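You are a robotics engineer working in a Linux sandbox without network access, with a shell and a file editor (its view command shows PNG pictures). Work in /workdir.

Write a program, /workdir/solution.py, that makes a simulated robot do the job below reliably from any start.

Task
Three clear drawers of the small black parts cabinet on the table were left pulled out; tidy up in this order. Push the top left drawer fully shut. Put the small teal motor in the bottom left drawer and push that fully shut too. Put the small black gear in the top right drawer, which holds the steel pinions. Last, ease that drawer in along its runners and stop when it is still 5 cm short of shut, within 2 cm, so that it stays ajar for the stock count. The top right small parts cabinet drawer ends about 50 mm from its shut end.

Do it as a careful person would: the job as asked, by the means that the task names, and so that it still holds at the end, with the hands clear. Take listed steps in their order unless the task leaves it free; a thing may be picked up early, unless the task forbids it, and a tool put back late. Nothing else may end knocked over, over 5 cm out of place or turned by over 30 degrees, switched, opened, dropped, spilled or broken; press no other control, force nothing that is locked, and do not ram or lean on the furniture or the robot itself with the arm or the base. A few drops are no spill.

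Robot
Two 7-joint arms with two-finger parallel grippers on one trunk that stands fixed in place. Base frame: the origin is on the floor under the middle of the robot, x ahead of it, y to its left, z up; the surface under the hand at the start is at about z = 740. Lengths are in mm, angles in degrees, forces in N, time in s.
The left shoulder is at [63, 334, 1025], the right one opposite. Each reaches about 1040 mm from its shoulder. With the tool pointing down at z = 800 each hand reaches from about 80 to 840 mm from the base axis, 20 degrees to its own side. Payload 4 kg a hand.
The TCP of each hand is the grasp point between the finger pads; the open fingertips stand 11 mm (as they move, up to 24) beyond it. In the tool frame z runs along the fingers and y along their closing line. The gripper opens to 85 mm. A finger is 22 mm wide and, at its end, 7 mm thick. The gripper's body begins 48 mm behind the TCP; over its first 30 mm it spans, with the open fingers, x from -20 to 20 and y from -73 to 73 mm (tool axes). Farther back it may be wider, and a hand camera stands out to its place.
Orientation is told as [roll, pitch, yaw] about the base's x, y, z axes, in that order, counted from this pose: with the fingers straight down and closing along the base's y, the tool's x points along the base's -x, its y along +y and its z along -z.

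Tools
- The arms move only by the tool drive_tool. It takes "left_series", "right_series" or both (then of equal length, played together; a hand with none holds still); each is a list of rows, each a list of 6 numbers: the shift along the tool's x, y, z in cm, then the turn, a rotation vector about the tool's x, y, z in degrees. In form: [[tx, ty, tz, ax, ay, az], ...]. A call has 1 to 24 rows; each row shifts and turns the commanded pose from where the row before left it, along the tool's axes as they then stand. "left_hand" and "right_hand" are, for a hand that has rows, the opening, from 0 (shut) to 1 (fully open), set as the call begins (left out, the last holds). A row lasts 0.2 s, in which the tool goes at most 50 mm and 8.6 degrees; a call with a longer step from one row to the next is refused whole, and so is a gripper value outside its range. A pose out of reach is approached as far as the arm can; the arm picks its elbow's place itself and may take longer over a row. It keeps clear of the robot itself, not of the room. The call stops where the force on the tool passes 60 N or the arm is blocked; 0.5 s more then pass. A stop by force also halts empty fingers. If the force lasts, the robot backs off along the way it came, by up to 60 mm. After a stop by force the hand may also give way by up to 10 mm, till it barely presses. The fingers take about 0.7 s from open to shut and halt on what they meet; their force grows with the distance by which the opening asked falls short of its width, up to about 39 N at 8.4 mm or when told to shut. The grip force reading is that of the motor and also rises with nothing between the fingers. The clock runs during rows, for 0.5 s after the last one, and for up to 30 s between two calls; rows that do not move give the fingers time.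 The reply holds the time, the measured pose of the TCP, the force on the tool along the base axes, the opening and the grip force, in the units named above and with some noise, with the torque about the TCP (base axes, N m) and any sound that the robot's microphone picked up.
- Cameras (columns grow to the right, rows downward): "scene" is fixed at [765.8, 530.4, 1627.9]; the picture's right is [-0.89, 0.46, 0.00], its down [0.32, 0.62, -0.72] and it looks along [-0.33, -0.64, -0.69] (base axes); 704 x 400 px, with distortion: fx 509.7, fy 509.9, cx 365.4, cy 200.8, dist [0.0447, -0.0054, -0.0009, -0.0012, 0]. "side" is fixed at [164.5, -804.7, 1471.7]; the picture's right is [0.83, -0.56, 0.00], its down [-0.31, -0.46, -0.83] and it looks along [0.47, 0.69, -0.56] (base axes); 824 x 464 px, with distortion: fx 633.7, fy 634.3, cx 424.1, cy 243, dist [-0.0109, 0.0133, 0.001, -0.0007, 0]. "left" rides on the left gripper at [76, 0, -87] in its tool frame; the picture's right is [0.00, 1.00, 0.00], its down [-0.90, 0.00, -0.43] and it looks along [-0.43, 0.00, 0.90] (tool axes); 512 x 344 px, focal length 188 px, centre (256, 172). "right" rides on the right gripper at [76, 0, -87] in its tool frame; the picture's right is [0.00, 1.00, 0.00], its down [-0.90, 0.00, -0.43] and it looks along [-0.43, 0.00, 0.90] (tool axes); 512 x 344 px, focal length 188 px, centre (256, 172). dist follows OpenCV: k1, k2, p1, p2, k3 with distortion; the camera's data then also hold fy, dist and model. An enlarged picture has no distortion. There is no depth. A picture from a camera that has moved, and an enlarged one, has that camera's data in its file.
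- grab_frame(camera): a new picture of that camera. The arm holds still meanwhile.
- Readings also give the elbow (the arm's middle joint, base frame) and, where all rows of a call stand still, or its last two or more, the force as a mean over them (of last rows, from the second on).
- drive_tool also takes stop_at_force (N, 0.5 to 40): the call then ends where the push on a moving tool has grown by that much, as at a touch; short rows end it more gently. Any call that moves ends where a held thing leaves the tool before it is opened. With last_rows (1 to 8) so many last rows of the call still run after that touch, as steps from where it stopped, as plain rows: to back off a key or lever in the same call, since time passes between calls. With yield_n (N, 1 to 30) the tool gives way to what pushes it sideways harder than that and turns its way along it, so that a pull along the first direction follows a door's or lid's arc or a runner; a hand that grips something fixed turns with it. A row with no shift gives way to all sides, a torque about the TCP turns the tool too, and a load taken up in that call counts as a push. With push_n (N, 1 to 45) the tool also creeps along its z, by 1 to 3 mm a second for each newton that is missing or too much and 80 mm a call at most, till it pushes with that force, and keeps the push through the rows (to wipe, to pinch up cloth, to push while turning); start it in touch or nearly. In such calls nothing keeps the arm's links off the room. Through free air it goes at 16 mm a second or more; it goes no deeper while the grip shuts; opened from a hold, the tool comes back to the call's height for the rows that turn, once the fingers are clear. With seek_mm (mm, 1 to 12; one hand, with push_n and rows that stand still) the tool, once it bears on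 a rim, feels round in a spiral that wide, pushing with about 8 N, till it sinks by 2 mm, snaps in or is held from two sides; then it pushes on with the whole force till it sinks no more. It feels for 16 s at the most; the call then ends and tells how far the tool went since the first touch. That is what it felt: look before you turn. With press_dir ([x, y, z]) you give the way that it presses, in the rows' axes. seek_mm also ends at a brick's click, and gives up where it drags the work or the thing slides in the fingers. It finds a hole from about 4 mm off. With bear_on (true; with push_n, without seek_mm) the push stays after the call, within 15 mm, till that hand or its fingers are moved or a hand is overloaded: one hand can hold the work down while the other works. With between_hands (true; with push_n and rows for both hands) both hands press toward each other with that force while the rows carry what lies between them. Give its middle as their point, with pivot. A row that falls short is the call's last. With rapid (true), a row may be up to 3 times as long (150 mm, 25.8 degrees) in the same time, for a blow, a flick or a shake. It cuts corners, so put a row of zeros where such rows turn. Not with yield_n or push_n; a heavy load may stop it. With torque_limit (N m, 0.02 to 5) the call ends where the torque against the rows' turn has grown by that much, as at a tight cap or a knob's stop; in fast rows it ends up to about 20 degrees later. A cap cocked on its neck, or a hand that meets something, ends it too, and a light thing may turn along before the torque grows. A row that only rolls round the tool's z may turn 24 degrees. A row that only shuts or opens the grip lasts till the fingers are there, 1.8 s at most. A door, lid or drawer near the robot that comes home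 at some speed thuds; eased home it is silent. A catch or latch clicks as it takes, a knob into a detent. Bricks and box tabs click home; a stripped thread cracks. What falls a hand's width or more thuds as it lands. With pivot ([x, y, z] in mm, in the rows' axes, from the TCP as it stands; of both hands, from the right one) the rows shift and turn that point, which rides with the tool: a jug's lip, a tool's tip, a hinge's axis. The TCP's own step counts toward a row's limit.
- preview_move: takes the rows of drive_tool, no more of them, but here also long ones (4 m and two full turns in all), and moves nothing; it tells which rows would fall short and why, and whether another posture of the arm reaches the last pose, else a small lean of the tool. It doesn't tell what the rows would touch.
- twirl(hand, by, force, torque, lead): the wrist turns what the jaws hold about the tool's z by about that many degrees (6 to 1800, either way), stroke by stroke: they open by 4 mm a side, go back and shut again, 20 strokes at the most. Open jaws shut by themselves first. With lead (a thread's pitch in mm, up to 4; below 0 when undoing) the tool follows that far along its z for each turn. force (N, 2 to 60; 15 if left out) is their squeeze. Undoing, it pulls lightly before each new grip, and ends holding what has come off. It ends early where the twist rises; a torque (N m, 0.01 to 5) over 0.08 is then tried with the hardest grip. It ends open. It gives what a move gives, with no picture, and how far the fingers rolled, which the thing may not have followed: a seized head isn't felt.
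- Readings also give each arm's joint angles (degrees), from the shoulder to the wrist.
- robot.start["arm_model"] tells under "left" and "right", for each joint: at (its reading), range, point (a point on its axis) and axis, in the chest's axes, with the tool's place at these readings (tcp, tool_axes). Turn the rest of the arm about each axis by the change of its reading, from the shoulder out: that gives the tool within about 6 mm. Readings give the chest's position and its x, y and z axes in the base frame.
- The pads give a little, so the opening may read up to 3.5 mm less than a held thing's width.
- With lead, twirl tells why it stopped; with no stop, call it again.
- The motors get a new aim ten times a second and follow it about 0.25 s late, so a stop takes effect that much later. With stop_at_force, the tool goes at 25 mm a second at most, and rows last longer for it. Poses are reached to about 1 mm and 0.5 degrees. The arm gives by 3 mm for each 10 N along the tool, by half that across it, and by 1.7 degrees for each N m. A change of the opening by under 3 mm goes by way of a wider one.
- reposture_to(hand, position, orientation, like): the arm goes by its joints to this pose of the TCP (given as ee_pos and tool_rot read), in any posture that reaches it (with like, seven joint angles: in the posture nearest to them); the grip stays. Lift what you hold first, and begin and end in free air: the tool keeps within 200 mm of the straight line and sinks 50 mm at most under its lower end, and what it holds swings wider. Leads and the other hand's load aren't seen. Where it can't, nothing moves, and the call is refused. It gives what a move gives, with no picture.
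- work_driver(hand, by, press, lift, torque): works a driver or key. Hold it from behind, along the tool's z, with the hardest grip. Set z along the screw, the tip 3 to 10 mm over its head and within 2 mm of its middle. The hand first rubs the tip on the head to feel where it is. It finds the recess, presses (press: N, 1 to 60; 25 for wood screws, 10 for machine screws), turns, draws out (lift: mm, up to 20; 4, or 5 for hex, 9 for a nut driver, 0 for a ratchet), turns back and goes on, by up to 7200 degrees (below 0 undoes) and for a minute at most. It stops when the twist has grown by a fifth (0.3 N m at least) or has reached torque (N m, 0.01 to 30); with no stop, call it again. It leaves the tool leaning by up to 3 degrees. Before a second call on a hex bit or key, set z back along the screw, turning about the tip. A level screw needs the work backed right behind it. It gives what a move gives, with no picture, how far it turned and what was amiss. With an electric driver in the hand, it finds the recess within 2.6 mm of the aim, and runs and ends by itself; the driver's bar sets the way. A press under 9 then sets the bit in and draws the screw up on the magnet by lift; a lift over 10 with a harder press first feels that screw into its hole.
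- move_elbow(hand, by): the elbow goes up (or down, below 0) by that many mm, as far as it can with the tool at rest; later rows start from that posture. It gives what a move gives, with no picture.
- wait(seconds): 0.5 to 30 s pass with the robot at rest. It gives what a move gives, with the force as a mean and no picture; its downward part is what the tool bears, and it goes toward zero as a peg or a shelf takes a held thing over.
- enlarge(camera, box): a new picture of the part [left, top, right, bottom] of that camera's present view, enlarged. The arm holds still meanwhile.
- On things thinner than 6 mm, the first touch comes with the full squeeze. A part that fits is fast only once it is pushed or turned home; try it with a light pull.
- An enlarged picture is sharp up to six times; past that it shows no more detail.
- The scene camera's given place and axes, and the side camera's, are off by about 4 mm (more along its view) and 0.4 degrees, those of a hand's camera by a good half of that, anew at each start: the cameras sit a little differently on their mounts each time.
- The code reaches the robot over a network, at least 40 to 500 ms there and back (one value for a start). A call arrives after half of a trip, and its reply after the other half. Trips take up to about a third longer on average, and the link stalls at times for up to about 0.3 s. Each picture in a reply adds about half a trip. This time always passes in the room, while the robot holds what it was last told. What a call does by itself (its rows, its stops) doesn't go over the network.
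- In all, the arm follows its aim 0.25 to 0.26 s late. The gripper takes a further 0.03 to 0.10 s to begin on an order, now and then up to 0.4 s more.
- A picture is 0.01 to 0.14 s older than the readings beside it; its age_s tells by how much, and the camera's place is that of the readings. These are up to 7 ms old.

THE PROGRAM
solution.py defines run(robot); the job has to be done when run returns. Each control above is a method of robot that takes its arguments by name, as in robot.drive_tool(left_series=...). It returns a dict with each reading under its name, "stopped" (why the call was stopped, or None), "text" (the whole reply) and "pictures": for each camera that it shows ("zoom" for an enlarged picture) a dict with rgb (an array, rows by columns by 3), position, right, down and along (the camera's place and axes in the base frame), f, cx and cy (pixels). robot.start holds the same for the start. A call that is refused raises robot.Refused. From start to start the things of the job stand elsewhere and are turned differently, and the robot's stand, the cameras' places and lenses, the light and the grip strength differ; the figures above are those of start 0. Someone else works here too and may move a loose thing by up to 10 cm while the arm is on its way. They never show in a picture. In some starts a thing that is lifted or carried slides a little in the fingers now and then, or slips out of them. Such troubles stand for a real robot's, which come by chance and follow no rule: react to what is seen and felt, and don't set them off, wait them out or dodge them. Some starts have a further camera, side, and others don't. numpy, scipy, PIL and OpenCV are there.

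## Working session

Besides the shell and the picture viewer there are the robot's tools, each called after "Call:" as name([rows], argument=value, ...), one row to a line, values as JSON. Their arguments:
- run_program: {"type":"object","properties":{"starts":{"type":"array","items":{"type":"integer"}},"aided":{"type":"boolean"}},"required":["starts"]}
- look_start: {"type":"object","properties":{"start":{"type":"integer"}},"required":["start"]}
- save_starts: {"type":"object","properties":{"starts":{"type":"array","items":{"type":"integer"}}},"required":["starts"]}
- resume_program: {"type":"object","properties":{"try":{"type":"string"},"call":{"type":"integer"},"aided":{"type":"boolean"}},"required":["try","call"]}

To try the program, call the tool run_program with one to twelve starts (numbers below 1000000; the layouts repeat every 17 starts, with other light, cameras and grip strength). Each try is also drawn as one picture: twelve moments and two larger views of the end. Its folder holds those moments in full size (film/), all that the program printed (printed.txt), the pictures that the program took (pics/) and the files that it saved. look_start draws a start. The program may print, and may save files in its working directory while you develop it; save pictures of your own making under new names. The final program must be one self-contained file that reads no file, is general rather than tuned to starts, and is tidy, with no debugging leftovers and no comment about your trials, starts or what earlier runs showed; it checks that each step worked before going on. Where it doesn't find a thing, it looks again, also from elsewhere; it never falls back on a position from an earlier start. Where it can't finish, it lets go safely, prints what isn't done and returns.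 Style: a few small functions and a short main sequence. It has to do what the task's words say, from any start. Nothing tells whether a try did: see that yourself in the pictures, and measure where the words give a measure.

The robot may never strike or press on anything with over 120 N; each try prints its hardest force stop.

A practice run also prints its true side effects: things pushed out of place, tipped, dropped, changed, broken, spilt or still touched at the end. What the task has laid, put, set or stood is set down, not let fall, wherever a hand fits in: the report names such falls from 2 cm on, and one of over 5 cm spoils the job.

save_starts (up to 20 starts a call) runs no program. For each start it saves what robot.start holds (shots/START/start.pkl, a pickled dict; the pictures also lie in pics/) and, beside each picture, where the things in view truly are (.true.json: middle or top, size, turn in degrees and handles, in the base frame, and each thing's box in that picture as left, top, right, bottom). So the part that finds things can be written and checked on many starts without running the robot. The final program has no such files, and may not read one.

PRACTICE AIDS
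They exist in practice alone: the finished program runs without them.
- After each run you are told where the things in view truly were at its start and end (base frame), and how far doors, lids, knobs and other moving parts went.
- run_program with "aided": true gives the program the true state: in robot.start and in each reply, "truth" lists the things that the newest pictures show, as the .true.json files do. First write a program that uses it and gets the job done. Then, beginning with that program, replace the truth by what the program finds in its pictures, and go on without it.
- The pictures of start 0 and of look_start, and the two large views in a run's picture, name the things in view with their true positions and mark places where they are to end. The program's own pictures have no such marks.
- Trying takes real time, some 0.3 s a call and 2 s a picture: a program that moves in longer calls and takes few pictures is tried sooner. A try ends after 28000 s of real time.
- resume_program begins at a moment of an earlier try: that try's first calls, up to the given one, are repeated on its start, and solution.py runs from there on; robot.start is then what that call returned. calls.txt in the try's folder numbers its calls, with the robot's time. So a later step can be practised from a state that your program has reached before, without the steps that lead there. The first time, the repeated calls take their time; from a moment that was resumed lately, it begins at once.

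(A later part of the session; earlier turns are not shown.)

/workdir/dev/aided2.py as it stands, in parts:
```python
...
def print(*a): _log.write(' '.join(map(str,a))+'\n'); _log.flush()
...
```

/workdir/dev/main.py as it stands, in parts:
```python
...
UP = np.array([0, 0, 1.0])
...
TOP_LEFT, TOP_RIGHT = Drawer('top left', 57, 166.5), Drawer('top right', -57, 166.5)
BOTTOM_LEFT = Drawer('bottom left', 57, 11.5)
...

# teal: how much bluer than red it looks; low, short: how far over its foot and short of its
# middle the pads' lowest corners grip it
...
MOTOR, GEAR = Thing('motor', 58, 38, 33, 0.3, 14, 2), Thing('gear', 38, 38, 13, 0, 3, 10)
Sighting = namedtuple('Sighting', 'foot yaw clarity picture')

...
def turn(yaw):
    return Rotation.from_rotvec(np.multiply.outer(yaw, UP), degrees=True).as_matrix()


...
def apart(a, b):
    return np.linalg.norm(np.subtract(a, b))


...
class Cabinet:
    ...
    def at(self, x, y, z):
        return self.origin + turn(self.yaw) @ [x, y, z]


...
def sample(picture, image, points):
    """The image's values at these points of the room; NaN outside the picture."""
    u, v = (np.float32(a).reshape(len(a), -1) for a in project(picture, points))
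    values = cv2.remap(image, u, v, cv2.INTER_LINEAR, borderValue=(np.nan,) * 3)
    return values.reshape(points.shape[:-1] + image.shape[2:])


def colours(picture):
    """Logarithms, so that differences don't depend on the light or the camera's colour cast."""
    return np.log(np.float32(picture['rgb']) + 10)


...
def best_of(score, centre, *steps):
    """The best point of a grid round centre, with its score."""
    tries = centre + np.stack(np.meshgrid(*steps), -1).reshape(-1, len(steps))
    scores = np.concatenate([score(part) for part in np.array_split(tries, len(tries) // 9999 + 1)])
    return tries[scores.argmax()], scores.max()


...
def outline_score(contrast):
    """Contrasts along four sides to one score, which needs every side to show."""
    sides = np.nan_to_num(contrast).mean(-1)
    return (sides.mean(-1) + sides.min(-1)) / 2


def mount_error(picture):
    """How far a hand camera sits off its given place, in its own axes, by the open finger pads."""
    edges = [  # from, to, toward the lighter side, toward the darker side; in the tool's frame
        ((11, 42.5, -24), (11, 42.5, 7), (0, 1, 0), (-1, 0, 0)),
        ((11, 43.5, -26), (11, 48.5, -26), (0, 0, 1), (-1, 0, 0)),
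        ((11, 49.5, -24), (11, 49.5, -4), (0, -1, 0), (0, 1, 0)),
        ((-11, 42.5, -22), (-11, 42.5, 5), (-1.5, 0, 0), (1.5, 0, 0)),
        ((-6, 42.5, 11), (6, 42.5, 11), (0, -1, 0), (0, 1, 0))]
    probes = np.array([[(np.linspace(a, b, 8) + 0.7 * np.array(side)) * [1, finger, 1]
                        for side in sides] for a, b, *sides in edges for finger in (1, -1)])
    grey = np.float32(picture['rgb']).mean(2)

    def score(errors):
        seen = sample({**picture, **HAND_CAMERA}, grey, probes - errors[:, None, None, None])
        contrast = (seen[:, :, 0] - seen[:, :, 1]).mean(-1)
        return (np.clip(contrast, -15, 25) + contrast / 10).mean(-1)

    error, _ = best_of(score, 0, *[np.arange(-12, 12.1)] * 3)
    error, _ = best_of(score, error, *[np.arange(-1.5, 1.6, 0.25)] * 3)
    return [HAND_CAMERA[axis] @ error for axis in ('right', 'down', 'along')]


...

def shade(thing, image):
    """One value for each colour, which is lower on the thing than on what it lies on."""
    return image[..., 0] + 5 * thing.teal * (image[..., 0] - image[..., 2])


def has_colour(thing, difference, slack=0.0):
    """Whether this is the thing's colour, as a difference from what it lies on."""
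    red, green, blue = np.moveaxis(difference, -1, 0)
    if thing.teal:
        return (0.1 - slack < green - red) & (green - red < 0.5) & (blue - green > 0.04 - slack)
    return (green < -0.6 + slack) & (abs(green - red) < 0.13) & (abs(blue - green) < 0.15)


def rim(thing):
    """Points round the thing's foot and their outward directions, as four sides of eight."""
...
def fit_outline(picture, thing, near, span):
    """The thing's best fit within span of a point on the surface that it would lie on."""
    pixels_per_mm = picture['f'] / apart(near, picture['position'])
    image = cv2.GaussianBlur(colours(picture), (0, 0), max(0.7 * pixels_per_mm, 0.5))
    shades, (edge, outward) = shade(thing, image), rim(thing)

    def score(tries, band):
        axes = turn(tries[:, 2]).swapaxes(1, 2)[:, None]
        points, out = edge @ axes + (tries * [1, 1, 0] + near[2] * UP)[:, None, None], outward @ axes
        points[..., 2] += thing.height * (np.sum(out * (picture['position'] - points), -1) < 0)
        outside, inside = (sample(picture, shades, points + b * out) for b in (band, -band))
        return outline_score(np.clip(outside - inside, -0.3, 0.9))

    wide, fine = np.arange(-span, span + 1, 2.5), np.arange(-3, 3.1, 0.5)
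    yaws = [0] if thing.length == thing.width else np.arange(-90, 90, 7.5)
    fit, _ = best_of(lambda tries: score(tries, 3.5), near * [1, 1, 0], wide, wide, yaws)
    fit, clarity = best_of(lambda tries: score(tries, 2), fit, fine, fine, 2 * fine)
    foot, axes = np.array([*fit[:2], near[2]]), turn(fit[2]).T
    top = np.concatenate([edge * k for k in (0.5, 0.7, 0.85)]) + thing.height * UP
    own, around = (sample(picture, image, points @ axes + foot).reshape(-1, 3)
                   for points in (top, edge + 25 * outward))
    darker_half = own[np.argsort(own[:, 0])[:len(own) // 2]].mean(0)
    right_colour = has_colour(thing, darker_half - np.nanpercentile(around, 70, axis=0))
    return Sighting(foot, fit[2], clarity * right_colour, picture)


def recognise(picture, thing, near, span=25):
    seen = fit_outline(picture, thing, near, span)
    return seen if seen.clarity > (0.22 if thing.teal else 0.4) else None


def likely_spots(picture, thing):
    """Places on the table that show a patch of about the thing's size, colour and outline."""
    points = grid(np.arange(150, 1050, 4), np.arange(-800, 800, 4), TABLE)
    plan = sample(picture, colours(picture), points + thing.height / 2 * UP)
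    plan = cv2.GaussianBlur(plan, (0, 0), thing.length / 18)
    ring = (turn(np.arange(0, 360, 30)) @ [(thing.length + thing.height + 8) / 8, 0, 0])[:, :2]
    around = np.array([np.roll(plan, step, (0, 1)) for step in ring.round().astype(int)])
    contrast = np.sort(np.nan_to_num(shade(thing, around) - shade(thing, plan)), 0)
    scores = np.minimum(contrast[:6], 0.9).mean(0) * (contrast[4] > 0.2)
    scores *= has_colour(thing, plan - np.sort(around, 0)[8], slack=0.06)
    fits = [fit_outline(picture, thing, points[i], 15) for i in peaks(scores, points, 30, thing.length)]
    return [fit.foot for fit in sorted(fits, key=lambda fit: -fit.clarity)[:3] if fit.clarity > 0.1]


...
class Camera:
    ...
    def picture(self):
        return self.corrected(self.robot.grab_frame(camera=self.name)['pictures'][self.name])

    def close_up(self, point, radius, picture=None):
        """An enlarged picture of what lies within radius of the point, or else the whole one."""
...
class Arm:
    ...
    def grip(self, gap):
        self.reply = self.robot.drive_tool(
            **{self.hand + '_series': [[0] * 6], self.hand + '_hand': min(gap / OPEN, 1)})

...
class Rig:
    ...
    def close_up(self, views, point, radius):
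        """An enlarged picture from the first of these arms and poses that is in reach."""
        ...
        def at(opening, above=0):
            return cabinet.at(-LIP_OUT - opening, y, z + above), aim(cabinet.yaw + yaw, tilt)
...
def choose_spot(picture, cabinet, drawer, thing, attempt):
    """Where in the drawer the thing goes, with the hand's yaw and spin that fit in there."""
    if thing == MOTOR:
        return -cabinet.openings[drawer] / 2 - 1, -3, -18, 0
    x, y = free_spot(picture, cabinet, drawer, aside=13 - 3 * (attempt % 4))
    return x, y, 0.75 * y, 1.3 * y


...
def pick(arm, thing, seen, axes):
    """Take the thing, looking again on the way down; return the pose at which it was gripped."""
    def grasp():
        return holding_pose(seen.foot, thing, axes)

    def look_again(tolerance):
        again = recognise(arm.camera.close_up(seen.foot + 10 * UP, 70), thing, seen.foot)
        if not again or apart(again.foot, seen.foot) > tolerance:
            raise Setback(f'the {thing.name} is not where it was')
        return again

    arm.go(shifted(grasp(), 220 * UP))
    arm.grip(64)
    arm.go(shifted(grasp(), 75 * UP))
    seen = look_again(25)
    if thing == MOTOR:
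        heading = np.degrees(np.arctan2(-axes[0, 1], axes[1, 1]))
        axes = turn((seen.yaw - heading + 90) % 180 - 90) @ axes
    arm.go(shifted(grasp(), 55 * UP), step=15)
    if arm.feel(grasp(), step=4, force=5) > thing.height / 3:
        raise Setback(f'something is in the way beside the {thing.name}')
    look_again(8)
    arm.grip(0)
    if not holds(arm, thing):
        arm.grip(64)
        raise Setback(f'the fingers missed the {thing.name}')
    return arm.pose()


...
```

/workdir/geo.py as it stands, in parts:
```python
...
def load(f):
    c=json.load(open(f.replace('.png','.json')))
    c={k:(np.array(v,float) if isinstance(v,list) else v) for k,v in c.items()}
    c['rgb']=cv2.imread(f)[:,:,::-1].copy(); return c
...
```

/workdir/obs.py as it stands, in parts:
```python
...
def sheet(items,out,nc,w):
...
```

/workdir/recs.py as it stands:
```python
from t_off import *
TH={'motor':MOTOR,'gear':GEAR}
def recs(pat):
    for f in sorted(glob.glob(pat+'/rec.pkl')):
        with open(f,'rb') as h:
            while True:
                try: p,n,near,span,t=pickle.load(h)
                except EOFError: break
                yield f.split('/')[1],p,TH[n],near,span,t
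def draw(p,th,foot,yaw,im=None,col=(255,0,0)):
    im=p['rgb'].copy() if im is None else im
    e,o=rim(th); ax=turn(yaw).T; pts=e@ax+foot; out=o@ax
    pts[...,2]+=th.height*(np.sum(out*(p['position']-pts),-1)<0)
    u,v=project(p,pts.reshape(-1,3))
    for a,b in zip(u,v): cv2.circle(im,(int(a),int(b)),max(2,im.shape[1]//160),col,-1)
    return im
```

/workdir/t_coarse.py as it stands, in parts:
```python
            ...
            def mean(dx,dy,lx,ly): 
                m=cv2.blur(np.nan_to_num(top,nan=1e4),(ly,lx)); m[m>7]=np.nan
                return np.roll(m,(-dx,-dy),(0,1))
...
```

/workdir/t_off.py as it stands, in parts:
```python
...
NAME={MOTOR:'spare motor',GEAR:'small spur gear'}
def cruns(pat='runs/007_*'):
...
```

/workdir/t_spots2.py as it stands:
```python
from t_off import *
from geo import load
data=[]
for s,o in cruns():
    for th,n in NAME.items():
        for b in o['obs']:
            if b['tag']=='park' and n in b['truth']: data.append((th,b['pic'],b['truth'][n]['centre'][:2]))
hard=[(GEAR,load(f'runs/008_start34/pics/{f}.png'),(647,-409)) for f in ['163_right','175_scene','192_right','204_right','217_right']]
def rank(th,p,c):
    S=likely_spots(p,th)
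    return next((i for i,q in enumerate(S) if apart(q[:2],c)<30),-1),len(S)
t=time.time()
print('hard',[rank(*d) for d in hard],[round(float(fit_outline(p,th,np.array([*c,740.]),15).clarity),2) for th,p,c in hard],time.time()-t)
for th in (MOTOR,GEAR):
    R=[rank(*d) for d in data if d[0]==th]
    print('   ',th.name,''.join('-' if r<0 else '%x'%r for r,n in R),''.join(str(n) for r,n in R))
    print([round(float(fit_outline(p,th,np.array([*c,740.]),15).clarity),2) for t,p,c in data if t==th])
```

```bash
cd /workdir && python - <<'E'
s=open('dev/main.py').read()
a=s.index("# teal: how much bluer"); b=s.index("Sighting = ")
s=s[:a]+'''# shade: weights of red, green and blue that make it darker than what it lies on; faintest: the
# least clarity at which it counts as seen; low, short: how far over its foot and short of its
# middle the pads' lowest corners grip it
Thing = namedtuple('Thing', 'name length width height shade faintest low short')
MOTOR = Thing('motor', 54, 35, 32, (2.5, 0, -2.5), 0.16, 14, 2)
GEAR = Thing('gear', 38, 38, 13, (1, 0, 0), 0.4, 3, 10)
'''+s[b:]
a=s.index("def shade("); b=s.index("def has_colour")
s=s[:a]+s[b:]
s=s.replace("    if thing.teal:\n","    if thing == MOTOR:\n")
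s=s.replace("shades, (edge, outward) = shade(thing, image), rim(thing)","shades, (edge, outward) = image @ np.float32(thing.shade), rim(thing)")
s=s.replace("seen.clarity > (0.22 if thing.teal else 0.4)","seen.clarity > thing.faintest")
s=s.replace("np.nan_to_num(shade(thing, around) - shade(thing, plan))","np.nan_to_num((around - plan) @ thing.shade)")
s=s.replace("if fit.clarity > 0.1]","if fit.clarity > 0.05]")
open('dev/main.py','w').write(s)
E
cat > t_thr.py <<'E'
from recs import *
import sys
S={MOTOR:[],GEAR:[]}; seen=set()
for run,p,th,near,span,t in recs(sys.argv[1]):
    key=(run,th.name,*np.round(near/30),*np.round(p['position']/60),t and round(t[0][0]/20))
    if key in seen or not t: continue
    seen.add(key)
    f=fit_outline(p,th,near,span); e=apart(f.foot[:2],t[0][:2]); true=apart(near[:2],t[0][:2])<(35 if span==25 else 60) and abs(near[2]-t[0][2])<45
    S[th].append((true,round(float(f.clarity),2),run[-2:],round(e),span,p,f))
for th in S:
    T=sorted([r for r in S[th] if r[0]],key=lambda r:r[1]); F=sorted([r for r in S[th] if not r[0]],key=lambda r:-r[1])
    print(th.name,'true',len(T),[r[1:5] for r in T[:12]]); print('   false',len(F),[r[1:5] for r in F[:12]])
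    sheet([(f'{r[0]} {r[1]} {r[2]}',draw(r[5],th,r[6].foot,r[6].yaw)) for r in T[:6]+F[:12]],f'v/thr_{th.name}.jpg',6,240)
E
python t_thr.py 'runs/010_*'; python t_spots2.py | cut -c1-300
```

```text
motor true 77 [(0.21, '54', 26, 25), (0.23, '56', 12, 25), (0.23, '56', 11, 25), (0.24, '51', 20, 25), (0.25, '51', 28, 25), (0.27, '56', 7, 25), (0.28, '52', 7, 25), (0.29, '51', 5, 25), (0.29, '56', 3, 25), (0.29, '60', 5, 25), (0.3, '51', 2, 25), (0.3, '56', 10, 25)]
   false 47 [(0.25, '51', 692, 25), (0.25, '51', 1017, 25), (0.25, '51', 1012, 25), (0.25, '51', 1009, 25), (0.23, '51', 1064, 25), (0.22, '51', 1065, 25), (0.22, '60', 949, 25), (0.21, '60', 1101, 25), (0.19, '51', 676, 25), (0.19, '60', 872, 25), (0.19, '60', 905, 25), (0.18, '51', 1065, 25)]
gear true 24 [(0.52, '52', 2, 25), (0.56, '52', 3, 25), (0.57, '54', 1, 25), (0.59, '54', 2, 25), (0.64, '52', 1, 25), (0.65, '52', 1, 25), (0.66, '54', 0, 25), (0.68, '54', 1, 25), (0.74, '54', 2, 25), (0.79, '54', 1, 45), (0.81, '54', 5, 25), (0.82, '52', 2, 25)]
   false 30 [(0.36, '54', 277, 25), (0.36, '54', 106, 25), (0.33, '52', 99, 25), (0.31, '54', 181, 25), (0.28, '54', 271, 25), (0.28, '54', 100, 25), (0.27, '52', 802, 25), (0.27, '54', 800, 25), (0.26, '52', 828, 25), (0.25, '52', 675, 25), (0.25, '54', 622, 25), (0.25, '54', 628, 25)]
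hard [(0, 3), (0, 3), (0, 3), (0, 3), (0, 3)] [0.45, 0.37, 0.46, 0.39, 0.45] 2.0770397186279297
    motor 0-0000000000000000000000000-0-000000000- 1011111211111111111111111110101111111110
[0.13, 0.0, 0.17, 0.27, 0.21, 0.12, 0.21, 0.14, 0.14, 0.12, 0.22, 0.15, 0.17, 0.15, 0.2, 0.18, 0.14, 0.14, 0.19, 0.17, 0.24, 0.16, 0.23, 0.21, 0.16, 0.15, 0.18, 0.0, 0.25, 0.0, 0.25, 0.17, 0.16, 0.15, 0.21, 0.21, 0.12, 0.13, 0.16, 0.0]
    gear 0000000000000000000200-0000-0-0000010000 3333333333333333333333333333333333333333
[0.62, 0.8, 0.77, 0.81, 0.53, 0.55, 0.9, 0.82, 0.89, 0.77, 0.83, 0.85, 0.81, 0.56, 0.89, 0.88, 0.57, 0.81, 0.82, 0.22, 0.73, 0.77, 0.0, 0.31, 0.78, 0.89, 0.78, 0.0, 0.66, 0.33, 0.9, 0.76, 0.85, 0.79, 0.78, 0.23, 0.59, 0.63, 0.9, 0.73]
```

View /workdir/v/thr_motor.jpg

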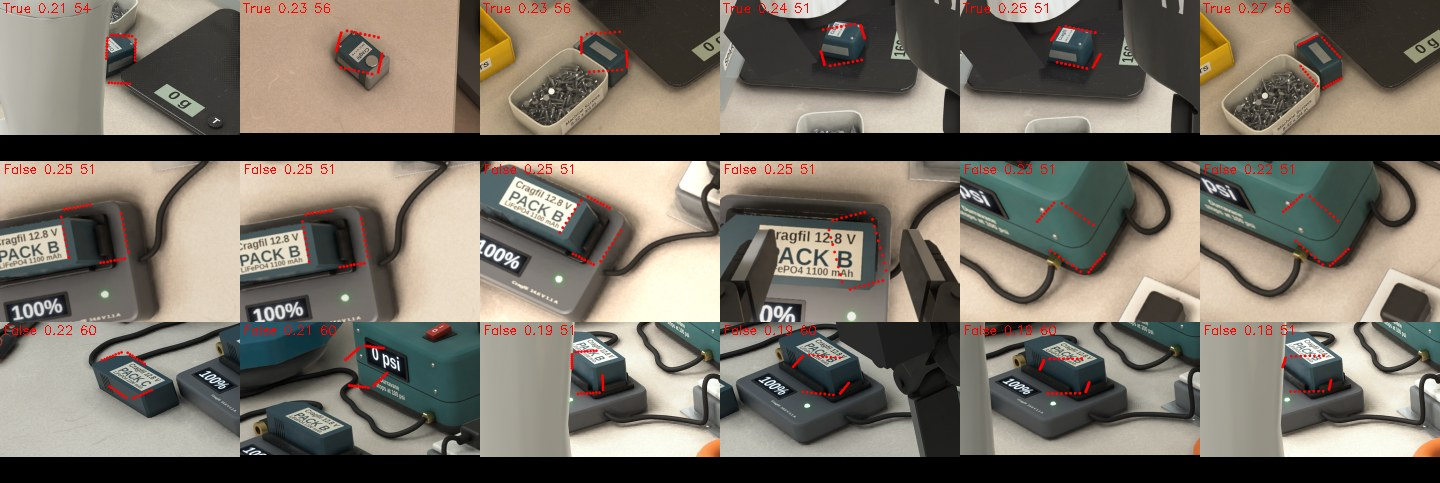

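View /workdir/v/thr_gear.jpg

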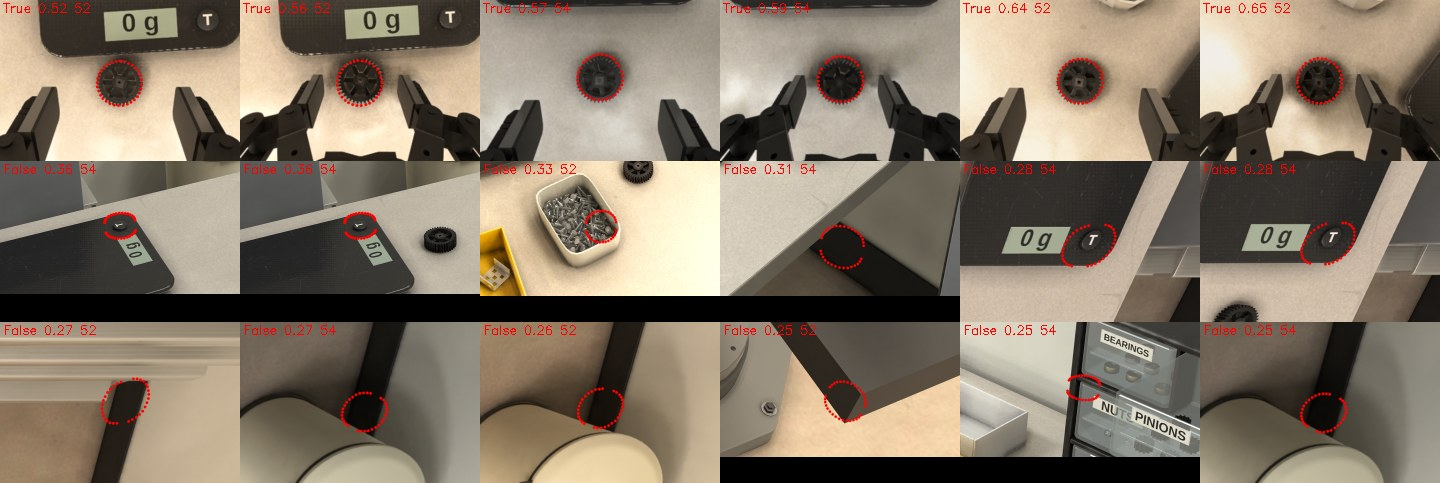

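```bash
cd /workdir && cat > t_spill.py <<'E'
from recs import *
def spill(p,th,f):
    ppm = p['f'] / apart(f.foot, p['position'])
    sh = cv2.GaussianBlur(colours(p), (0, 0), max(0.7 * ppm, 0.5))@np.float32(th.shade)
    e,o=rim(th); ax=turn(f.yaw).T; pts=e@ax+f.foot; out=o@ax
    pts[...,2]+=th.height*(np.sum(out*(p['position']-pts),-1)<0)
    own=np.nanmedian(sample(p,sh,pts-2*out)); b=np.array([sample(p,sh,pts+k*out) for k in (9,15,21)])
    return np.mean(b<(2*own+np.nanmedian(b))/3), np.mean(b<(own+np.nanmedian(b))/2)
S={MOTOR:[],GEAR:[]}; seen=set()
def gen():
    yield from recs(sys.argv[1])
    for k,p,near,t in pickle.load(open('mdata.pkl','rb')):
        if len(k)==2 and k[0]!='19': yield k[0],p,MOTOR,near,25,t
for run,p,th,near,span,t in gen():
    key=(run,th.name,*np.round(near/30),*np.round(p['position']/60),t and round(t[0][0]/20))
    if key in seen or not t: continue
    seen.add(key)
    f=fit_outline(p,th,near,span); true=apart(near[:2],t[0][:2])<(35 if span==25 else 60) and abs(near[2]-t[0][2])<45
    if f.clarity>0.1: S[th].append((true,round(float(f.clarity),2),*np.round(spill(p,th,f),2).tolist(),run[-2:],span))
for th in S:
    print(th.name,'true',sorted([r[1:] for r in S[th] if r[0]],key=lambda r:-r[2])[:14]); print('   false',sorted([r[1:] for r in S[th] if not r[0]],key=lambda r:r[2])[:14])
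E
python t_spill.py 'runs/010_*'
```

```text
motor true [(0.23, 0.05, 0.15, '56', 25), (0.21, 0.05, 0.14, '27', 25), (0.29, 0.0, 0.1, '56', 25), (0.23, 0.06, 0.08, '56', 25), (0.37, 0.04, 0.05, '52', 25), (0.4, 0.0, 0.03, '51', 25), (0.24, 0.03, 0.03, '51', 25), (0.28, 0.0, 0.01, '52', 25), (0.4, 0.0, 0.01, '52', 25), (0.27, 0.0, 0.01, '56', 25), (0.42, 0.0, 0.01, '56', 25), (0.52, 0.0, 0.01, '56', 25), (0.37, 0.0, 0.01, '56', 25), (0.3, 0.0, 0.0, '51', 25)]
   false [(0.25, 0.06, 0.12, '51', 25), (0.19, 0.12, 0.14, '60', 25), (0.19, 0.14, 0.16, '51', 25), (0.19, 0.19, 0.21, '60', 25), (0.14, 0.18, 0.24, '60', 25), (0.22, 0.26, 0.3, '60', 25), (0.18, 0.15, 0.31, '51', 25), (0.21, 0.33, 0.34, '60', 25), (0.25, 0.33, 0.35, '51', 25), (0.15, 0.16, 0.35, '51', 25), (0.25, 0.35, 0.36, '51', 25), (0.22, 0.31, 0.42, '51', 25), (0.25, 0.47, 0.47, '51', 25), (0.12, 0.47, 0.47, '54', 25)]
gear true [(0.56, 0.15, 0.29, '52', 25), (0.89, 0.25, 0.25, '52', 25), (0.52, 0.22, 0.25, '52', 25), (0.89, 0.17, 0.19, '52', 25), (0.9, 0.18, 0.18, '52', 25), (0.82, 0.14, 0.16, '52', 25), (0.65, 0.1, 0.1, '52', 25), (0.59, 0.08, 0.1, '54', 25), (0.68, 0.09, 0.09, '54', 25), (0.88, 0.04, 0.06, '52', 45), (0.79, 0.0, 0.02, '54', 45), (0.9, 0.0, 0.0, '52', 25), (0.9, 0.0, 0.0, '52', 25), (0.89, 0.0, 0.0, '52', 25)]
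   false [(0.26, 0.11, 0.15, '52', 25), (0.27, 0.15, 0.16, '52', 25), (0.25, 0.16, 0.16, '54', 25), (0.25, 0.16, 0.16, '54', 25), (0.22, 0.14, 0.17, '54', 25), (0.31, 0.2, 0.22, '54', 25), (0.2, 0.24, 0.25, '52', 25), (0.2, 0.23, 0.25, '54', 25), (0.27, 0.16, 0.25, '54', 25), (0.21, 0.24, 0.26, '54', 25), (0.25, 0.14, 0.26, '54', 25), (0.2, 0.32, 0.34, '52', 25), (0.28, 0.34, 0.34, '54', 25), (0.28, 0.33, 0.34, '54', 25)]
```

```bash
cd /workdir && python - <<'E'
s=open('t_spill.py').read()
a=s.index("    own=np.nanmedian"); b=s.index("S={MOTOR")
s=s[:a]+'''    own=np.nanmedian(sample(p,sh,pts-2*out))
    ring=turn(np.arange(0,360,5))[:,:2,0]@[p['right'],p['down']]
    b=sample(p,sh,f.foot+th.height/2*UP+np.multiply.outer(np.array([.85,.95,1.05])*th.length,ring))
    return np.mean(b<(2*own+np.nanmedian(b))/3), np.mean(b<(own+np.nanmedian(b))/2)
'''+s[b:]
open('t_spill.py','w').write(s)
E
python t_spill.py 'runs/010_*' | head -2; python t_spill.py 'runs/010_*' >/dev/null
```

```text
motor true [(0.21, 0.07, 0.12, '27', 25), (0.37, 0.07, 0.11, '52', 25), (0.51, 0.03, 0.09, '52', 25), (0.28, 0.02, 0.07, '52', 25), (0.23, 0.0, 0.06, '56', 25), (0.29, 0.0, 0.06, '56', 25), (0.5, 0.02, 0.02, '51', 25), (0.4, 0.01, 0.02, '52', 25), (0.41, 0.01, 0.02, '54', 25), (0.21, 0.0, 0.02, '54', 25), (0.41, 0.01, 0.01, '53', 25), (0.36, 0.01, 0.01, '54', 25), (0.23, 0.0, 0.01, '56', 25), (0.3, 0.0, 0.0, '51', 25)]
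   false [(0.19, 0.08, 0.08, '51', 25), (0.18, 0.12, 0.18, '51', 25), (0.22, 0.17, 0.18, '60', 25), (0.14, 0.15, 0.24, '60', 25), (0.19, 0.22, 0.24, '60', 25), (0.25, 0.09, 0.3, '51', 25), (0.1, 0.29, 0.3, '60', 25), (0.19, 0.27, 0.31, '60', 25), (0.15, 0.19, 0.36, '51', 25), (0.25, 0.33, 0.38, '51', 25), (0.25, 0.34, 0.39, '51', 25), (0.25, 0.38, 0.39, '51', 25), (0.21, 0.39, 0.4, '60', 25), (0.12, 0.41, 0.42, '54', 25)]
```

```bash
cd /workdir && cat > t_m5.py <<'E'
from recs import *
items=[]
for k,p,near,t in pickle.load(open('mdata.pkl','rb')):
    if k[0]=='27':
        f=fit_outline(p,MOTOR,near,25); print(k,t,f.foot,f.yaw,f.clarity,p['position'].round())
        im=draw(p,MOTOR,f.foot,f.yaw); draw(p,MOTOR,np.array([*t[0][:2],740.]),t[1]+90,im,(0,255,0)); items.append((k[1],im))
sheet(items,'v/m5.jpg',3,400)
E
python t_m5.py
```

```text
('27', 'zlook spare motor') ([476.0, 210.0, 756.0], -162.0, 0) [473. 213. 740.] -62.5 0.20546362 [548. 189. 977.]
('27', 'zhover spare motor') ([476.0, 210.0, 756.0], -162.0, 0) [477.5 206.5 740. ] -71.5 0.37160924 [486. 182. 958.]
('27', 'zdown spare motor') ([476.0, 210.0, 756.0], -162.0, 0) [478. 207. 740.] -72.5 0.38500306 [486. 182. 889.]
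('27', 'zlook spare motor') ([473.0, 218.0, 756.0], -152.0, 0) [473.  218.5 740. ] -62.0 0.307919 [547. 195. 977.]
('27', 'zhover spare motor') ([473.0, 218.0, 756.0], -152.0, 0) [473.  220.5 740. ] -58.5 0.37268075 [487. 195. 957.]
('27', 'zdown spare motor') ([473.0, 218.0, 756.0], -152.0, 0) [475. 215. 740.] -62.0 0.3570962 [488. 193. 889.]
```

View /workdir/v/m5.jpg

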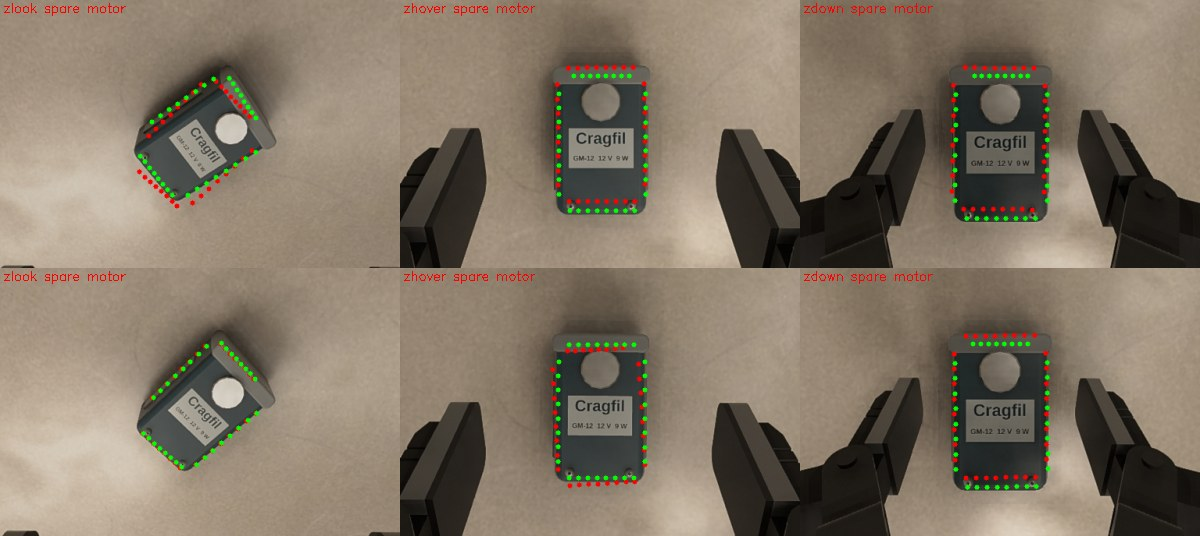

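```bash
cd /workdir && cat > t_m6.py <<'E'
from recs import *
D=[d for d in pickle.load(open('mdata.pkl','rb')) if d[0][0]!='19' and (d[1]['position'][2]<1400)]
def fit(picture, thing, near, span, mix=0.5, bands=(3.5,2), clip=(-0.3,0.9), endband=0, blur=0.7):
    ppm = picture['f'] / apart(near, picture['position'])
    shades = cv2.GaussianBlur(colours(picture), (0, 0), max(blur * ppm, 0.5))@np.float32(thing.shade)
    edge, outward = rim(thing); extra=np.array([endband,0,endband,0])[:,None,None]
    def score(tries, band, mix):
        axes = turn(tries[:, 2]).swapaxes(1, 2)[:, None]
        points, out = edge @ axes + (tries * [1, 1, 0] + near[2] * UP)[:, None, None], outward @ axes
        points[..., 2] += thing.height * (np.sum(out * (picture['position'] - points), -1) < 0)
        outside, inside = (sample(picture, shades, points + b * out) for b in (band+extra, -band-extra))
        s=np.nan_to_num(np.clip(outside - inside, *clip)).mean(-1)
        return (1-mix)*s.mean(-1)+mix*s.min(-1)
    wide, fine = np.arange(-span, span + 1, 2.5), np.arange(-3, 3.1, 0.5)
    f, _ = best_of(lambda t: score(t, bands[0],mix), near * [1, 1, 0], wide, wide, np.arange(-90, 90, 7.5))
    f,_= best_of(lambda t: score(t, bands[1],mix), f, fine, fine, 2 * fine)
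    return f,score(f[None],bands[1],0.5)[0]
def ev(th,**k):
    R=[]
    for key,p,near,t in D:
        f,c=fit(p,th,near,25,**k); e=turn(-t[1]-90)[:2,:2]@(f[:2]-t[0][:2])
        R.append((*e,(f[2]-t[1])%180-90,c,apart(p['position'],near)<330))
    R=np.array(R); n=R[:,4]>0
    print(th[1:4],k)
    for name,Q in (('near',R[n]),('far',R[~n])):
        print('   ',name,len(Q),'along',np.percentile(abs(Q[:,0]),[50,90,100]).round(1),'cross',np.percentile(abs(Q[:,1]),[50,90,100]).round(1),'yaw',np.percentile(abs(Q[:,2]),[50,90,100]).round(1),'clar',np.percentile(Q[:,3],[0,10,50]).round(2))
for L,k in ((54,{}),(54,dict(mix=0)),(58,dict(endband=3)),(58,dict(endband=3,mix=0)),(58,dict(endband=3,mix=0.25)),(58,dict(bands=(4.5,4),blur=1.5)),(58,dict(bands=(4.5,4),blur=1.5,mix=0.2))):
    ev(MOTOR._replace(length=L,width=36),**k)
E
python t_m6.py
```

```text
(54, 36, 32) {}
    near 59 along [2.6 4.4 6.7] cross [0.5 1.3 3.7] yaw [ 1.   2.5 10.5] clar [0.19 0.3  0.41]
    far 21 along [3.8 5.3 6.1] cross [1.2 2.4 2.7] yaw [0.5 2.  3.5] clar [0.26 0.31 0.38]
(54, 36, 32) {'mix': 0}
    near 59 along [2.2 4.7 6.8] cross [0.5 1.2 1.9] yaw [0.5 1.  2.5] clar [0.16 0.26 0.37]
    far 21 along [3.5 5.4 6.2] cross [1.1 2.3 2.4] yaw [0.5 2.  6.5] clar [0.25 0.28 0.37]
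(58, 36, 32) {'endband': 3}
    near 59 along [1.4 4.7 6.2] cross [0.5 1.4 3.2] yaw [ 1.  4. 10.] clar [0.32 0.38 0.53]
    far 21 along [2.4 4.9 6.8] cross [1.3 2.4 3. ] yaw [0.5 2.5 7. ] clar [0.31 0.38 0.45]
(58, 36, 32) {'endband': 3, 'mix': 0}
    near 59 along [1.7 5.1 6.3] cross [0.5 1.3 1.9] yaw [0.5 1.1 2. ] clar [0.28 0.38 0.52]
    far 21 along [2.4 4.3 6. ] cross [1.1 2.1 2.5] yaw [0.5 2.  5.5] clar [0.27 0.36 0.43]
(58, 36, 32) {'endband': 3, 'mix': 0.25}
    near 59 along [1.5 4.7 6.2] cross [0.5 1.2 1.9] yaw [0.5 1.6 2.5] clar [0.28 0.39 0.53]
    far 21 along [3.  4.8 6.1] cross [1.  2.1 2.5] yaw [0.5 2.  6. ] clar [0.27 0.38 0.45]
(58, 36, 32) {'bands': (4.5, 4), 'blur': 1.5}
    near 59 along [1.1 3.7 6.7] cross [0.7 1.7 2.8] yaw [1.  3.7 6. ] clar [0.34 0.39 0.49]
    far 21 along [2.8 4.2 4.7] cross [1.8 2.7 3. ] yaw [2.  6.5 7.5] clar [0.34 0.37 0.44]
(58, 36, 32) {'bands': (4.5, 4), 'blur': 1.5, 'mix': 0.2}
    near 59 along [1.2 3.4 6.7] cross [0.7 1.7 2.8] yaw [1. 2. 4.] clar [0.34 0.39 0.49]
    far 21 along [3.1 4.3 5. ] cross [1.4 2.7 3.5] yaw [1.5 4.5 5.5] clar [0.32 0.37 0.44]
```

```bash
cd /workdir && sed -n '/^def has_colour/,/^def clutter/p' dev/main.py && sed -n '/^def find(rig/,/^def look_into/p' dev/main.py
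```

```text
def has_colour(thing, difference, slack=0.0):
    """Whether this is the thing's colour, as a difference from what it lies on."""
    red, green, blue = np.moveaxis(difference, -1, 0)
    if thing == MOTOR:
        return (0.1 - slack < green - red) & (green - red < 0.5) & (blue - green > 0.04 - slack)
    return (green < -0.6 + slack) & (abs(green - red) < 0.13) & (abs(blue - green) < 0.15)


def rim(thing):
    """Points round the thing's foot and their outward directions, as four sides of eight."""
    if thing.length == thing.width:
        outward = turn(np.arange(32) * 360 / 32)[:, :, 0].reshape(4, 8, 3)
        return outward * thing.width / 2, outward
    sides = turn([0, 90, 180, 270])[:, None]
    points = sides[..., 0] + sides[..., 1] * np.linspace(-0.75, 0.75, 8)[:, None]
    return points * [thing.length / 2, thing.width / 2, 0], sides[..., 0].repeat(8, 1)


def fit_outline(picture, thing, near, span):
    """The thing's best fit within span of a point on the surface that it would lie on."""
    pixels_per_mm = picture['f'] / apart(near, picture['position'])
    image = cv2.GaussianBlur(colours(picture), (0, 0), max(0.7 * pixels_per_mm, 0.5))
    shades, (edge, outward) = image @ np.float32(thing.shade), rim(thing)

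    def score(tries, band):
        axes = turn(tries[:, 2]).swapaxes(1, 2)[:, None]
        points, out = edge @ axes + (tries * [1, 1, 0] + near[2] * UP)[:, None, None], outward @ axes
        points[..., 2] += thing.height * (np.sum(out * (picture['position'] - points), -1) < 0)
        outside, inside = (sample(picture, shades, points + b * out) for b in (band, -band))
        return outline_score(np.clip(outside - inside, -0.3, 0.9))

    wide, fine = np.arange(-span, span + 1, 2.5), np.arange(-3, 3.1, 0.5)
    yaws = [0] if thing.length == thing.width else np.arange(-90, 90, 7.5)
    fit, _ = best_of(lambda tries: score(tries, 3.5), near * [1, 1, 0], wide, wide, yaws)
    fit, clarity = best_of(lambda tries: score(tries, 2), fit, fine, fine, 2 * fine)
    foot, axes = np.array([*fit[:2], near[2]]), turn(fit[2]).T
    top = np.concatenate([edge * k for k in (0.5, 0.7, 0.85)]) + thing.height * UP
    own, around = (sample(picture, image, points @ axes + foot).reshape(-1, 3)
                   for points in (top, edge + 25 * outward))
    darker_half = own[np.argsort(own[:, 0])[:len(own) // 2]].mean(0)
    right_colour = has_colour(thing, darker_half - np.nanpercentile(around, 70, axis=0))
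    return Sighting(foot, fit[2], clarity * right_colour, picture)


def recognise(picture, thing, near, span=25):
    seen = fit_outline(picture, thing, near, span)
    return seen if seen.clarity > thing.faintest else None


def likely_spots(picture, thing):
    """Places on the table that show a patch of about the thing's size, colour and outline."""
    points = grid(np.arange(150, 1050, 4), np.arange(-800, 800, 4), TABLE)
    plan = sample(picture, colours(picture), points + thing.height / 2 * UP)
    plan = cv2.GaussianBlur(plan, (0, 0), thing.length / 18)
    ring = (turn(np.arange(0, 360, 30)) @ [(thing.length + thing.height + 8) / 8, 0, 0])[:, :2]
    around = np.array([np.roll(plan, step, (0, 1)) for step in ring.round().astype(int)])
    contrast = np.sort(np.nan_to_num((around - plan) @ thing.shade), 0)
    scores = np.minimum(contrast[:6], 0.9).mean(0) * (contrast[4] > 0.2)
    scores *= has_colour(thing, plan - np.sort(around, 0)[8], slack=0.06)
    fits = [fit_outline(picture, thing, points[i], 15) for i in peaks(scores, points, 30, thing.length)]
    return [fit.foot for fit in sorted(fits, key=lambda fit: -fit.clarity)[:3] if fit.clarity > 0.05]


def confirmed(one, other):
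    """The nearer of two sightings, at the height where their lines of sight meet; or None."""
    def raised(seen, height):
        sight = seen.picture['position'] - seen.foot
        return seen.foot + sight * height / sight[2]

    gaps = {height: apart(raised(one, height), raised(other, height)) for height in range(0, 51, 2)}
    height = 0 if gaps[0] < 15 else min(gaps, key=gaps.get)
    if gaps[height] > 15 or apart(one.picture['position'], other.picture['position']) < 150:
        return None
    nearer = min(one, other, key=lambda seen: apart(seen.foot, seen.picture['position']))
    return nearer._replace(foot=raised(nearer, height), clarity=one.clarity + other.clarity)


def clutter(seen, azimuth):
def find(rig, thing):
    """Where the thing lies: the clearest sighting that a second viewpoint agrees with."""
    sightings = []
    for lookout in (None, (520, 220, 10, 25), (480, 330, -25, 35), (560, 200, 35, 10)):
        if lookout:
            rig.look_out(*lookout)
        for camera in rig.cameras[:2] if lookout else rig.cameras:
            picture = camera.picture()
            sightings += filter(None, (recognise(camera.close_up(spot, 85, picture), thing, spot)
                                       for spot in likely_spots(picture, thing)))
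        if sure := list(filter(None, starmap(confirmed, combinations(sightings, 2)))):
            rig.park()
            return max(sure, key=lambda seen: seen.clarity)
    raise Setback(f"the {thing.name} can't be found")


def look_into(rig, cabinet, drawer):
```

```bash
cd /workdir && python - <<'E'
s=open('dev/main.py').read()
a=s.index("def rim("); b=s.index("def recognise(")
s=s[:a]+'''def rim(thing):
    """Points round the thing's foot, as four sides of eight, and a step outward from each."""
    if thing == GEAR:
        outward = turn(np.arange(32) * 360 / 32)[:, :, 0].reshape(4, 8, 3)
        return outward * thing.width / 2, outward
    sides = turn([0, 90, 180, 270])[:, None]
    points = sides[..., 0] + sides[..., 1] * np.linspace(-0.75, 0.75, 8)[:, None]
    outward = sides[..., 0].repeat(8, 1) * [2.2, 1, 1]  # longer at the ends, to span the grey cap
    return points * [thing.length / 2, thing.width / 2, 0], outward


def likeness(picture, image, thing, foot, yaw):
    """From 0 to 1: whether the thing's colour shows there, and doesn't go on as on a larger thing."""
    top = np.concatenate([rim(thing)[0] * k for k in (0.5, 0.7, 0.85)]).reshape(-1, 3) @ turn(yaw).T
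    own = sample(picture, image, foot + top + thing.height * UP)
    own = own[np.argsort(own @ thing.shade)[:len(own) // 2]].mean(0)
    ring = turn(np.arange(0, 360, 3))[:, :2, 0] @ [picture['right'], picture['down']]
    around = sample(picture, image, foot + thing.height / 2 * UP + (thing.length / 2 + 25) * ring)
    ground = np.nanpercentile(around, 70 if thing == GEAR else 50, axis=0)
    sprawl = np.mean((around - (own + ground) / 2) @ thing.shade < 0) if thing == MOTOR else 0
    return has_colour(thing, own - ground) * max(1 - 3 * sprawl, 0)


def fit_outline(picture, thing, near, span):
    """The thing's best fit within span of a point on the surface that it would lie on."""
    pixels_per_mm = picture['f'] / apart(near, picture['position'])
    image = cv2.GaussianBlur(colours(picture), (0, 0), max(0.7 * pixels_per_mm, 0.5))
    shades, (edge, outward) = image @ np.float32(thing.shade), rim(thing)

    def contrast(tries, band):
        axes = turn(tries[:, 2]).swapaxes(1, 2)[:, None]
        points, out = edge @ axes + (tries * [1, 1, 0] + near[2] * UP)[:, None, None], outward @ axes
        points[..., 2] += thing.height * (np.sum(out * (picture['position'] - points), -1) < 0)
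        outside, inside = (sample(picture, shades, points + b * out) for b in (band, -band))
        return np.nan_to_num(np.clip(outside - inside, -0.3, 0.9))

    wide, fine = np.arange(-span, span + 1, 2.5), np.arange(-3, 3.1, 0.5)
    yaws = [0] if thing == GEAR else np.arange(-90, 90, 7.5)
    fit = best_of(lambda tries: outline_score(contrast(tries, 3.5)), near * [1, 1, 0], wide, wide, yaws)
    fit = best_of(lambda tries: contrast(tries, 2).mean((1, 2)), fit, fine, fine, 4 * fine)
    foot, clarity = np.array([*fit[:2], near[2]]), outline_score(contrast(fit[None], 2))[0]
    return Sighting(foot, fit[2], clarity * likeness(picture, image, thing, foot, fit[2]), picture)


'''+s[b:]
s=s.replace('''    """The best point of a grid round centre, with its score."""''','''    """The best point of a grid round centre."""''').replace("return tries[scores.argmax()], scores.max()","return tries[scores.argmax()]")
s=s.replace("error, _ = best_of","error = best_of")
s=s.replace("Thing('motor', 54, 35, 32, (2.5, 0, -2.5), 0.16, 14, 2)","Thing('motor', 58, 36, 32, (2.5, 0, -2.5), 0.2, 14, 2)")
s=s.replace("        for camera in rig.cameras[:2] if lookout else rig.cameras:\n            picture = camera.picture()\n            sightings += filter(None, (recognise(camera.close_up(spot, 85, picture), thing, spot)\n",
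"        for arm in rig.arms:\n            picture = arm.camera.picture()\n            sightings += filter(None, (recognise(arm.camera.close_up(spot, 85, picture), thing, spot)\n")
s=s.replace("arm.grip(64)","arm.grip(56)")
open('dev/main.py','w').write(s)
E
cat > t_acc.py <<'E'
from recs import *
D=[d for d in pickle.load(open('mdata.pkl','rb')) if d[0][0]!='19' and (d[1]['position'][2]<1400)]
R=[]
for key,p,near,t in D:
    f=fit_outline(p,MOTOR,near,25); e=turn(-t[1]-90)[:2,:2]@(f.foot[:2]-t[0][:2])
    R.append((*e,(f.yaw-t[1])%180-90,f.clarity,apart(p['position'],near)<330))
R=np.array(R); n=R[:,4]>0
for name,Q in (('near',R[n]),('far',R[~n])):
    print('   ',name,len(Q),'along',np.percentile(abs(Q[:,0]),[50,90,100]).round(1),'cross',np.percentile(abs(Q[:,1]),[50,90,100]).round(1),'yaw',np.percentile(abs(Q[:,2]),[50,90,100]).round(1),'clar',np.sort(Q[:,3])[:6].round(2),np.median(Q[:,3]))
for s,o in cruns():
    c,yaw=o['cab']; cab=Cabinet(np.array(c,float),yaw); out=[]
    for b in o['obs']:
        for th,n in NAME.items():
            if b['tag']=='zafter '+n:
                d=BOTTOM_LEFT if th==MOTOR else TOP_RIGHT
                f=fit_outline(b['pic'],th,cab.at(-55,d.y,d.floor),45); out.append((th.name,'in',round(float(f.clarity),2),round(apart(f.foot[:2],b['truth'][n]['centre'][:2]))))
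            if th==GEAR and b['tag'] in('zhover '+n,'zdown '+n):
                t=b['truth'][n]['centre']; f=fit_outline(b['pic'],th,np.array([t[0]+5,t[1]-4,740.]),25); out.append((round(float(f.clarity),2),round(float(apart(f.foot[:2],t[:2])),1)))
        if b['tag']=='zpinions': out.append(('pinions',round(float(fit_outline(b['pic'],GEAR,cab.at(-55,-57,166.5),45).clarity),2)))
    print(s,out)
E
python t_acc.py; python t_thr.py 'runs/010_*'; python t_spots2.py | cut -c1-200
```

```text
    near 59 along [1.6 4.6 6.3] cross [0.5 1.1 2. ] yaw [0.5 1.5 2.5] clar [0.27 0.3  0.32 0.32 0.32 0.35] 0.5127685070037842
    far 21 along [2.9 5.2 6.7] cross [1.  2.1 2.6] yaw [1.  2.  6.5] clar [0.27 0.34 0.37 0.37 0.38 0.39] 0.4244413673877716
19 [('motor', 'in', 0.49, 2), (0.65, 2.1), (0.68, 1.1), ('pinions', 0.23), ('gear', 'in', 0.9, 1)]
20 [('motor', 'in', 0.48, 2), (0.62, 0.5), (0.71, 0.5), ('pinions', 0.14), ('gear', 'in', 0.9, 1)]
21 [('motor', 'in', 0.47, 2), (0.63, 0.5), (0.73, 0.5), ('pinions', 0.26), ('gear', 'in', 0.9, 0)]
23 [('motor', 'in', 0.47, 2), (0.54, 0.5), (0.71, 1.1), ('pinions', 0.19), ('gear', 'in', 0.9, 0)]
24 [('motor', 'in', 0.5, 4), (0.67, 0.5), (0.72, 0.7), ('pinions', 0.18), ('gear', 'in', 0.9, 1)]
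27 [('motor', 'in', 0.52, 1), (0.66, 0.7), (0.71, 0.0), ('pinions', 0.28), ('gear', 'in', 0.9, 2)]
30 [('motor', 'in', 0.46, 2), (0.53, 0.7), (0.6, 1.1), ('pinions', 0.23), ('gear', 'in', 0.9, 2)]
31 [('motor', 'in', 0.48, 2), (0.71, 1.1), (0.75, 1.6), ('pinions', 0.24), ('gear', 'in', 0.9, 2)]
32 [('motor', 'in', 0.44, 2), (0.66, 2.5), (0.65, 2.5), ('pinions', 0.2), ('gear', 'in', 0.9, 0)]
33 [('motor', 'in', 0.44, 2), (0.56, 1.1), (0.69, 1.6), ('pinions', 0.19), ('gear', 'in', 0.9, 0)]
motor true 77 [(0.17, '54', 19, 25), (0.19, '56', 7, 25), (0.22, '56', 8, 25), (0.27, '51', 29, 25), (0.27, '51', 22, 25), (0.29, '56', 1, 25), (0.3, '52', 4, 25), (0.32, '52', 2, 25), (0.34, '51', 7, 25), (0.34, '52', 5, 25), (0.34, '56', 7, 25), (0.37, '51', 2, 25)]
   false 47 [(0.22, '51', 679, 25), (0.19, '51', 1074, 25), (0.19, '54', 37, 25), (0.18, '51', 742, 25), (0.18, '51', 1022, 25), (0.16, '51', 1012, 25), (0.14, '51', 689, 25), (0.14, '51', 1017, 25), (0.14, '60', 935, 25), (0.13, '51', 1020, 25), (0.13, '60', 945, 25), (0.1, '51', 988, 25)]
gear true 24 [(0.47, '52', 1, 25), (0.53, '52', 2, 25), (0.56, '54', 1, 25), (0.56, '54', 2, 25), (0.64, '54', 0, 25), (0.65, '52', 0, 25), (0.66, '54', 0, 25), (0.68, '52', 1, 25), (0.74, '54', 3, 25), (0.79, '54', 1, 45), (0.8, '54', 5, 25), (0.81, '52', 2, 25)]
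   false 30 [(0.36, '54', 277, 25), (0.36, '54', 106, 25), (0.29, '52', 99, 25), (0.29, '54', 181, 25), (0.27, '54', 271, 25), (0.26, '52', 828, 25), (0.26, '54', 798, 25), (0.25, '54', 101, 25), (0.23, '52', 677, 25), (0.23, '54', 624, 25), (0.22, '52', 798, 25), (0.22, '54', 622, 25)]
hard [(0, 3), (0, 3), (0, 3), (0, 3), (0, 3)] [0.4, 0.34, 0.44, 0.36, 0.39] 2.2227413654327393
    motor 000000000000000000000000000-0-000000000- 1111111111111111111111111110101111111110
[0.18, 0.15, 0.2, 0.32, 0.23, 0.16, 0.25, 0.18, 0.16, 0.12, 0.26, 0.2, 0.18, 0.19, 0.25, 0.22, 0.19, 0.13, 0.23, 0.24, 0.31, 0.13, 0.36, 0.27, 0.18, 0.17, 0.24, 0.0, 0.34, 0.0, 0.35, 0.23, 0.18, 0.18,
    gear 0000000000000000000-00-0000-0-0000010000 3333333333333333333333333333333333333333
[0.62, 0.75, 0.75, 0.81, 0.5, 0.55, 0.9, 0.82, 0.89, 0.77, 0.83, 0.84, 0.81, 0.56, 0.89, 0.88, 0.55, 0.82, 0.8, 0.16, 0.73, 0.75, 0.0, 0.27, 0.78, 0.89, 0.77, 0.0, 0.64, 0.33, 0.9, 0.75, 0.85, 0.78, 0
```

```bash
cd /workdir && for b in 3 3.5; do sed -i -E "s/contrast\(fit\[None\], [0-9.]+\)/contrast(fit[None], $b)/" dev/main.py; echo band $b; python t_thr.py 'runs/010_*' | sed -E "s/, '[0-9]+', [0-9]+, [0-9]+\)//g; s/\(//g"; python t_acc.py | grep -o "pinions', [0-9.]*" | cut -d' ' -f2 | tr '\n' ' '; echo; python t_spots2.py | head -1; done
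```

```text
band 3
motor true 77 [0.2, 0.2, 0.26, 0.29, 0.29, 0.29, 0.31, 0.34, 0.35, 0.35, 0.36, 0.37]
   false 47 [0.25, 0.25, 0.23, 0.22, 0.21, 0.18, 0.16, 0.14, 0.13, 0.12, 0.11, 0.11]
gear true 24 [0.57, 0.65, 0.66, 0.68, 0.75, 0.78, 0.78, 0.78, 0.81, 0.81, 0.83, 0.85]
   false 30 [0.4, 0.4, 0.35, 0.34, 0.33, 0.33, 0.33, 0.32, 0.31, 0.27, 0.27, 0.26]
0.28 0.18 0.28 0.22 0.23 0.31 0.26 0.27 0.23 0.21 
hard [(0, 3), (0, 3), (0, 3), (0, 3), (0, 3)] [0.46, 0.4, 0.57, 0.47, 0.48] 2.249183177947998
band 3.5
motor true 77 [0.21, 0.22, 0.28, 0.28, 0.29, 0.29, 0.3, 0.34, 0.34, 0.35, 0.35, 0.37]
   false 47 [0.28, 0.26, 0.25, 0.17, 0.17, 0.16, 0.14, 0.12, 0.12, 0.11, 0.11, 0.1]
gear true 24 [0.59, 0.67, 0.68, 0.72, 0.78, 0.8, 0.81, 0.81, 0.82, 0.83, 0.85, 0.86]
   false 30 [0.39, 0.39, 0.36, 0.36, 0.36, 0.35, 0.35, 0.35, 0.34, 0.29, 0.28, 0.27]
0.3 0.2 0.28 0.22 0.25 0.33 0.26 0.28 0.23 0.21 
hard [(0, 3), (0, 3), (0, 3), (0, 3), (0, 3)] [0.47, 0.42, 0.58, 0.52, 0.5] 2.3356995582580566
```

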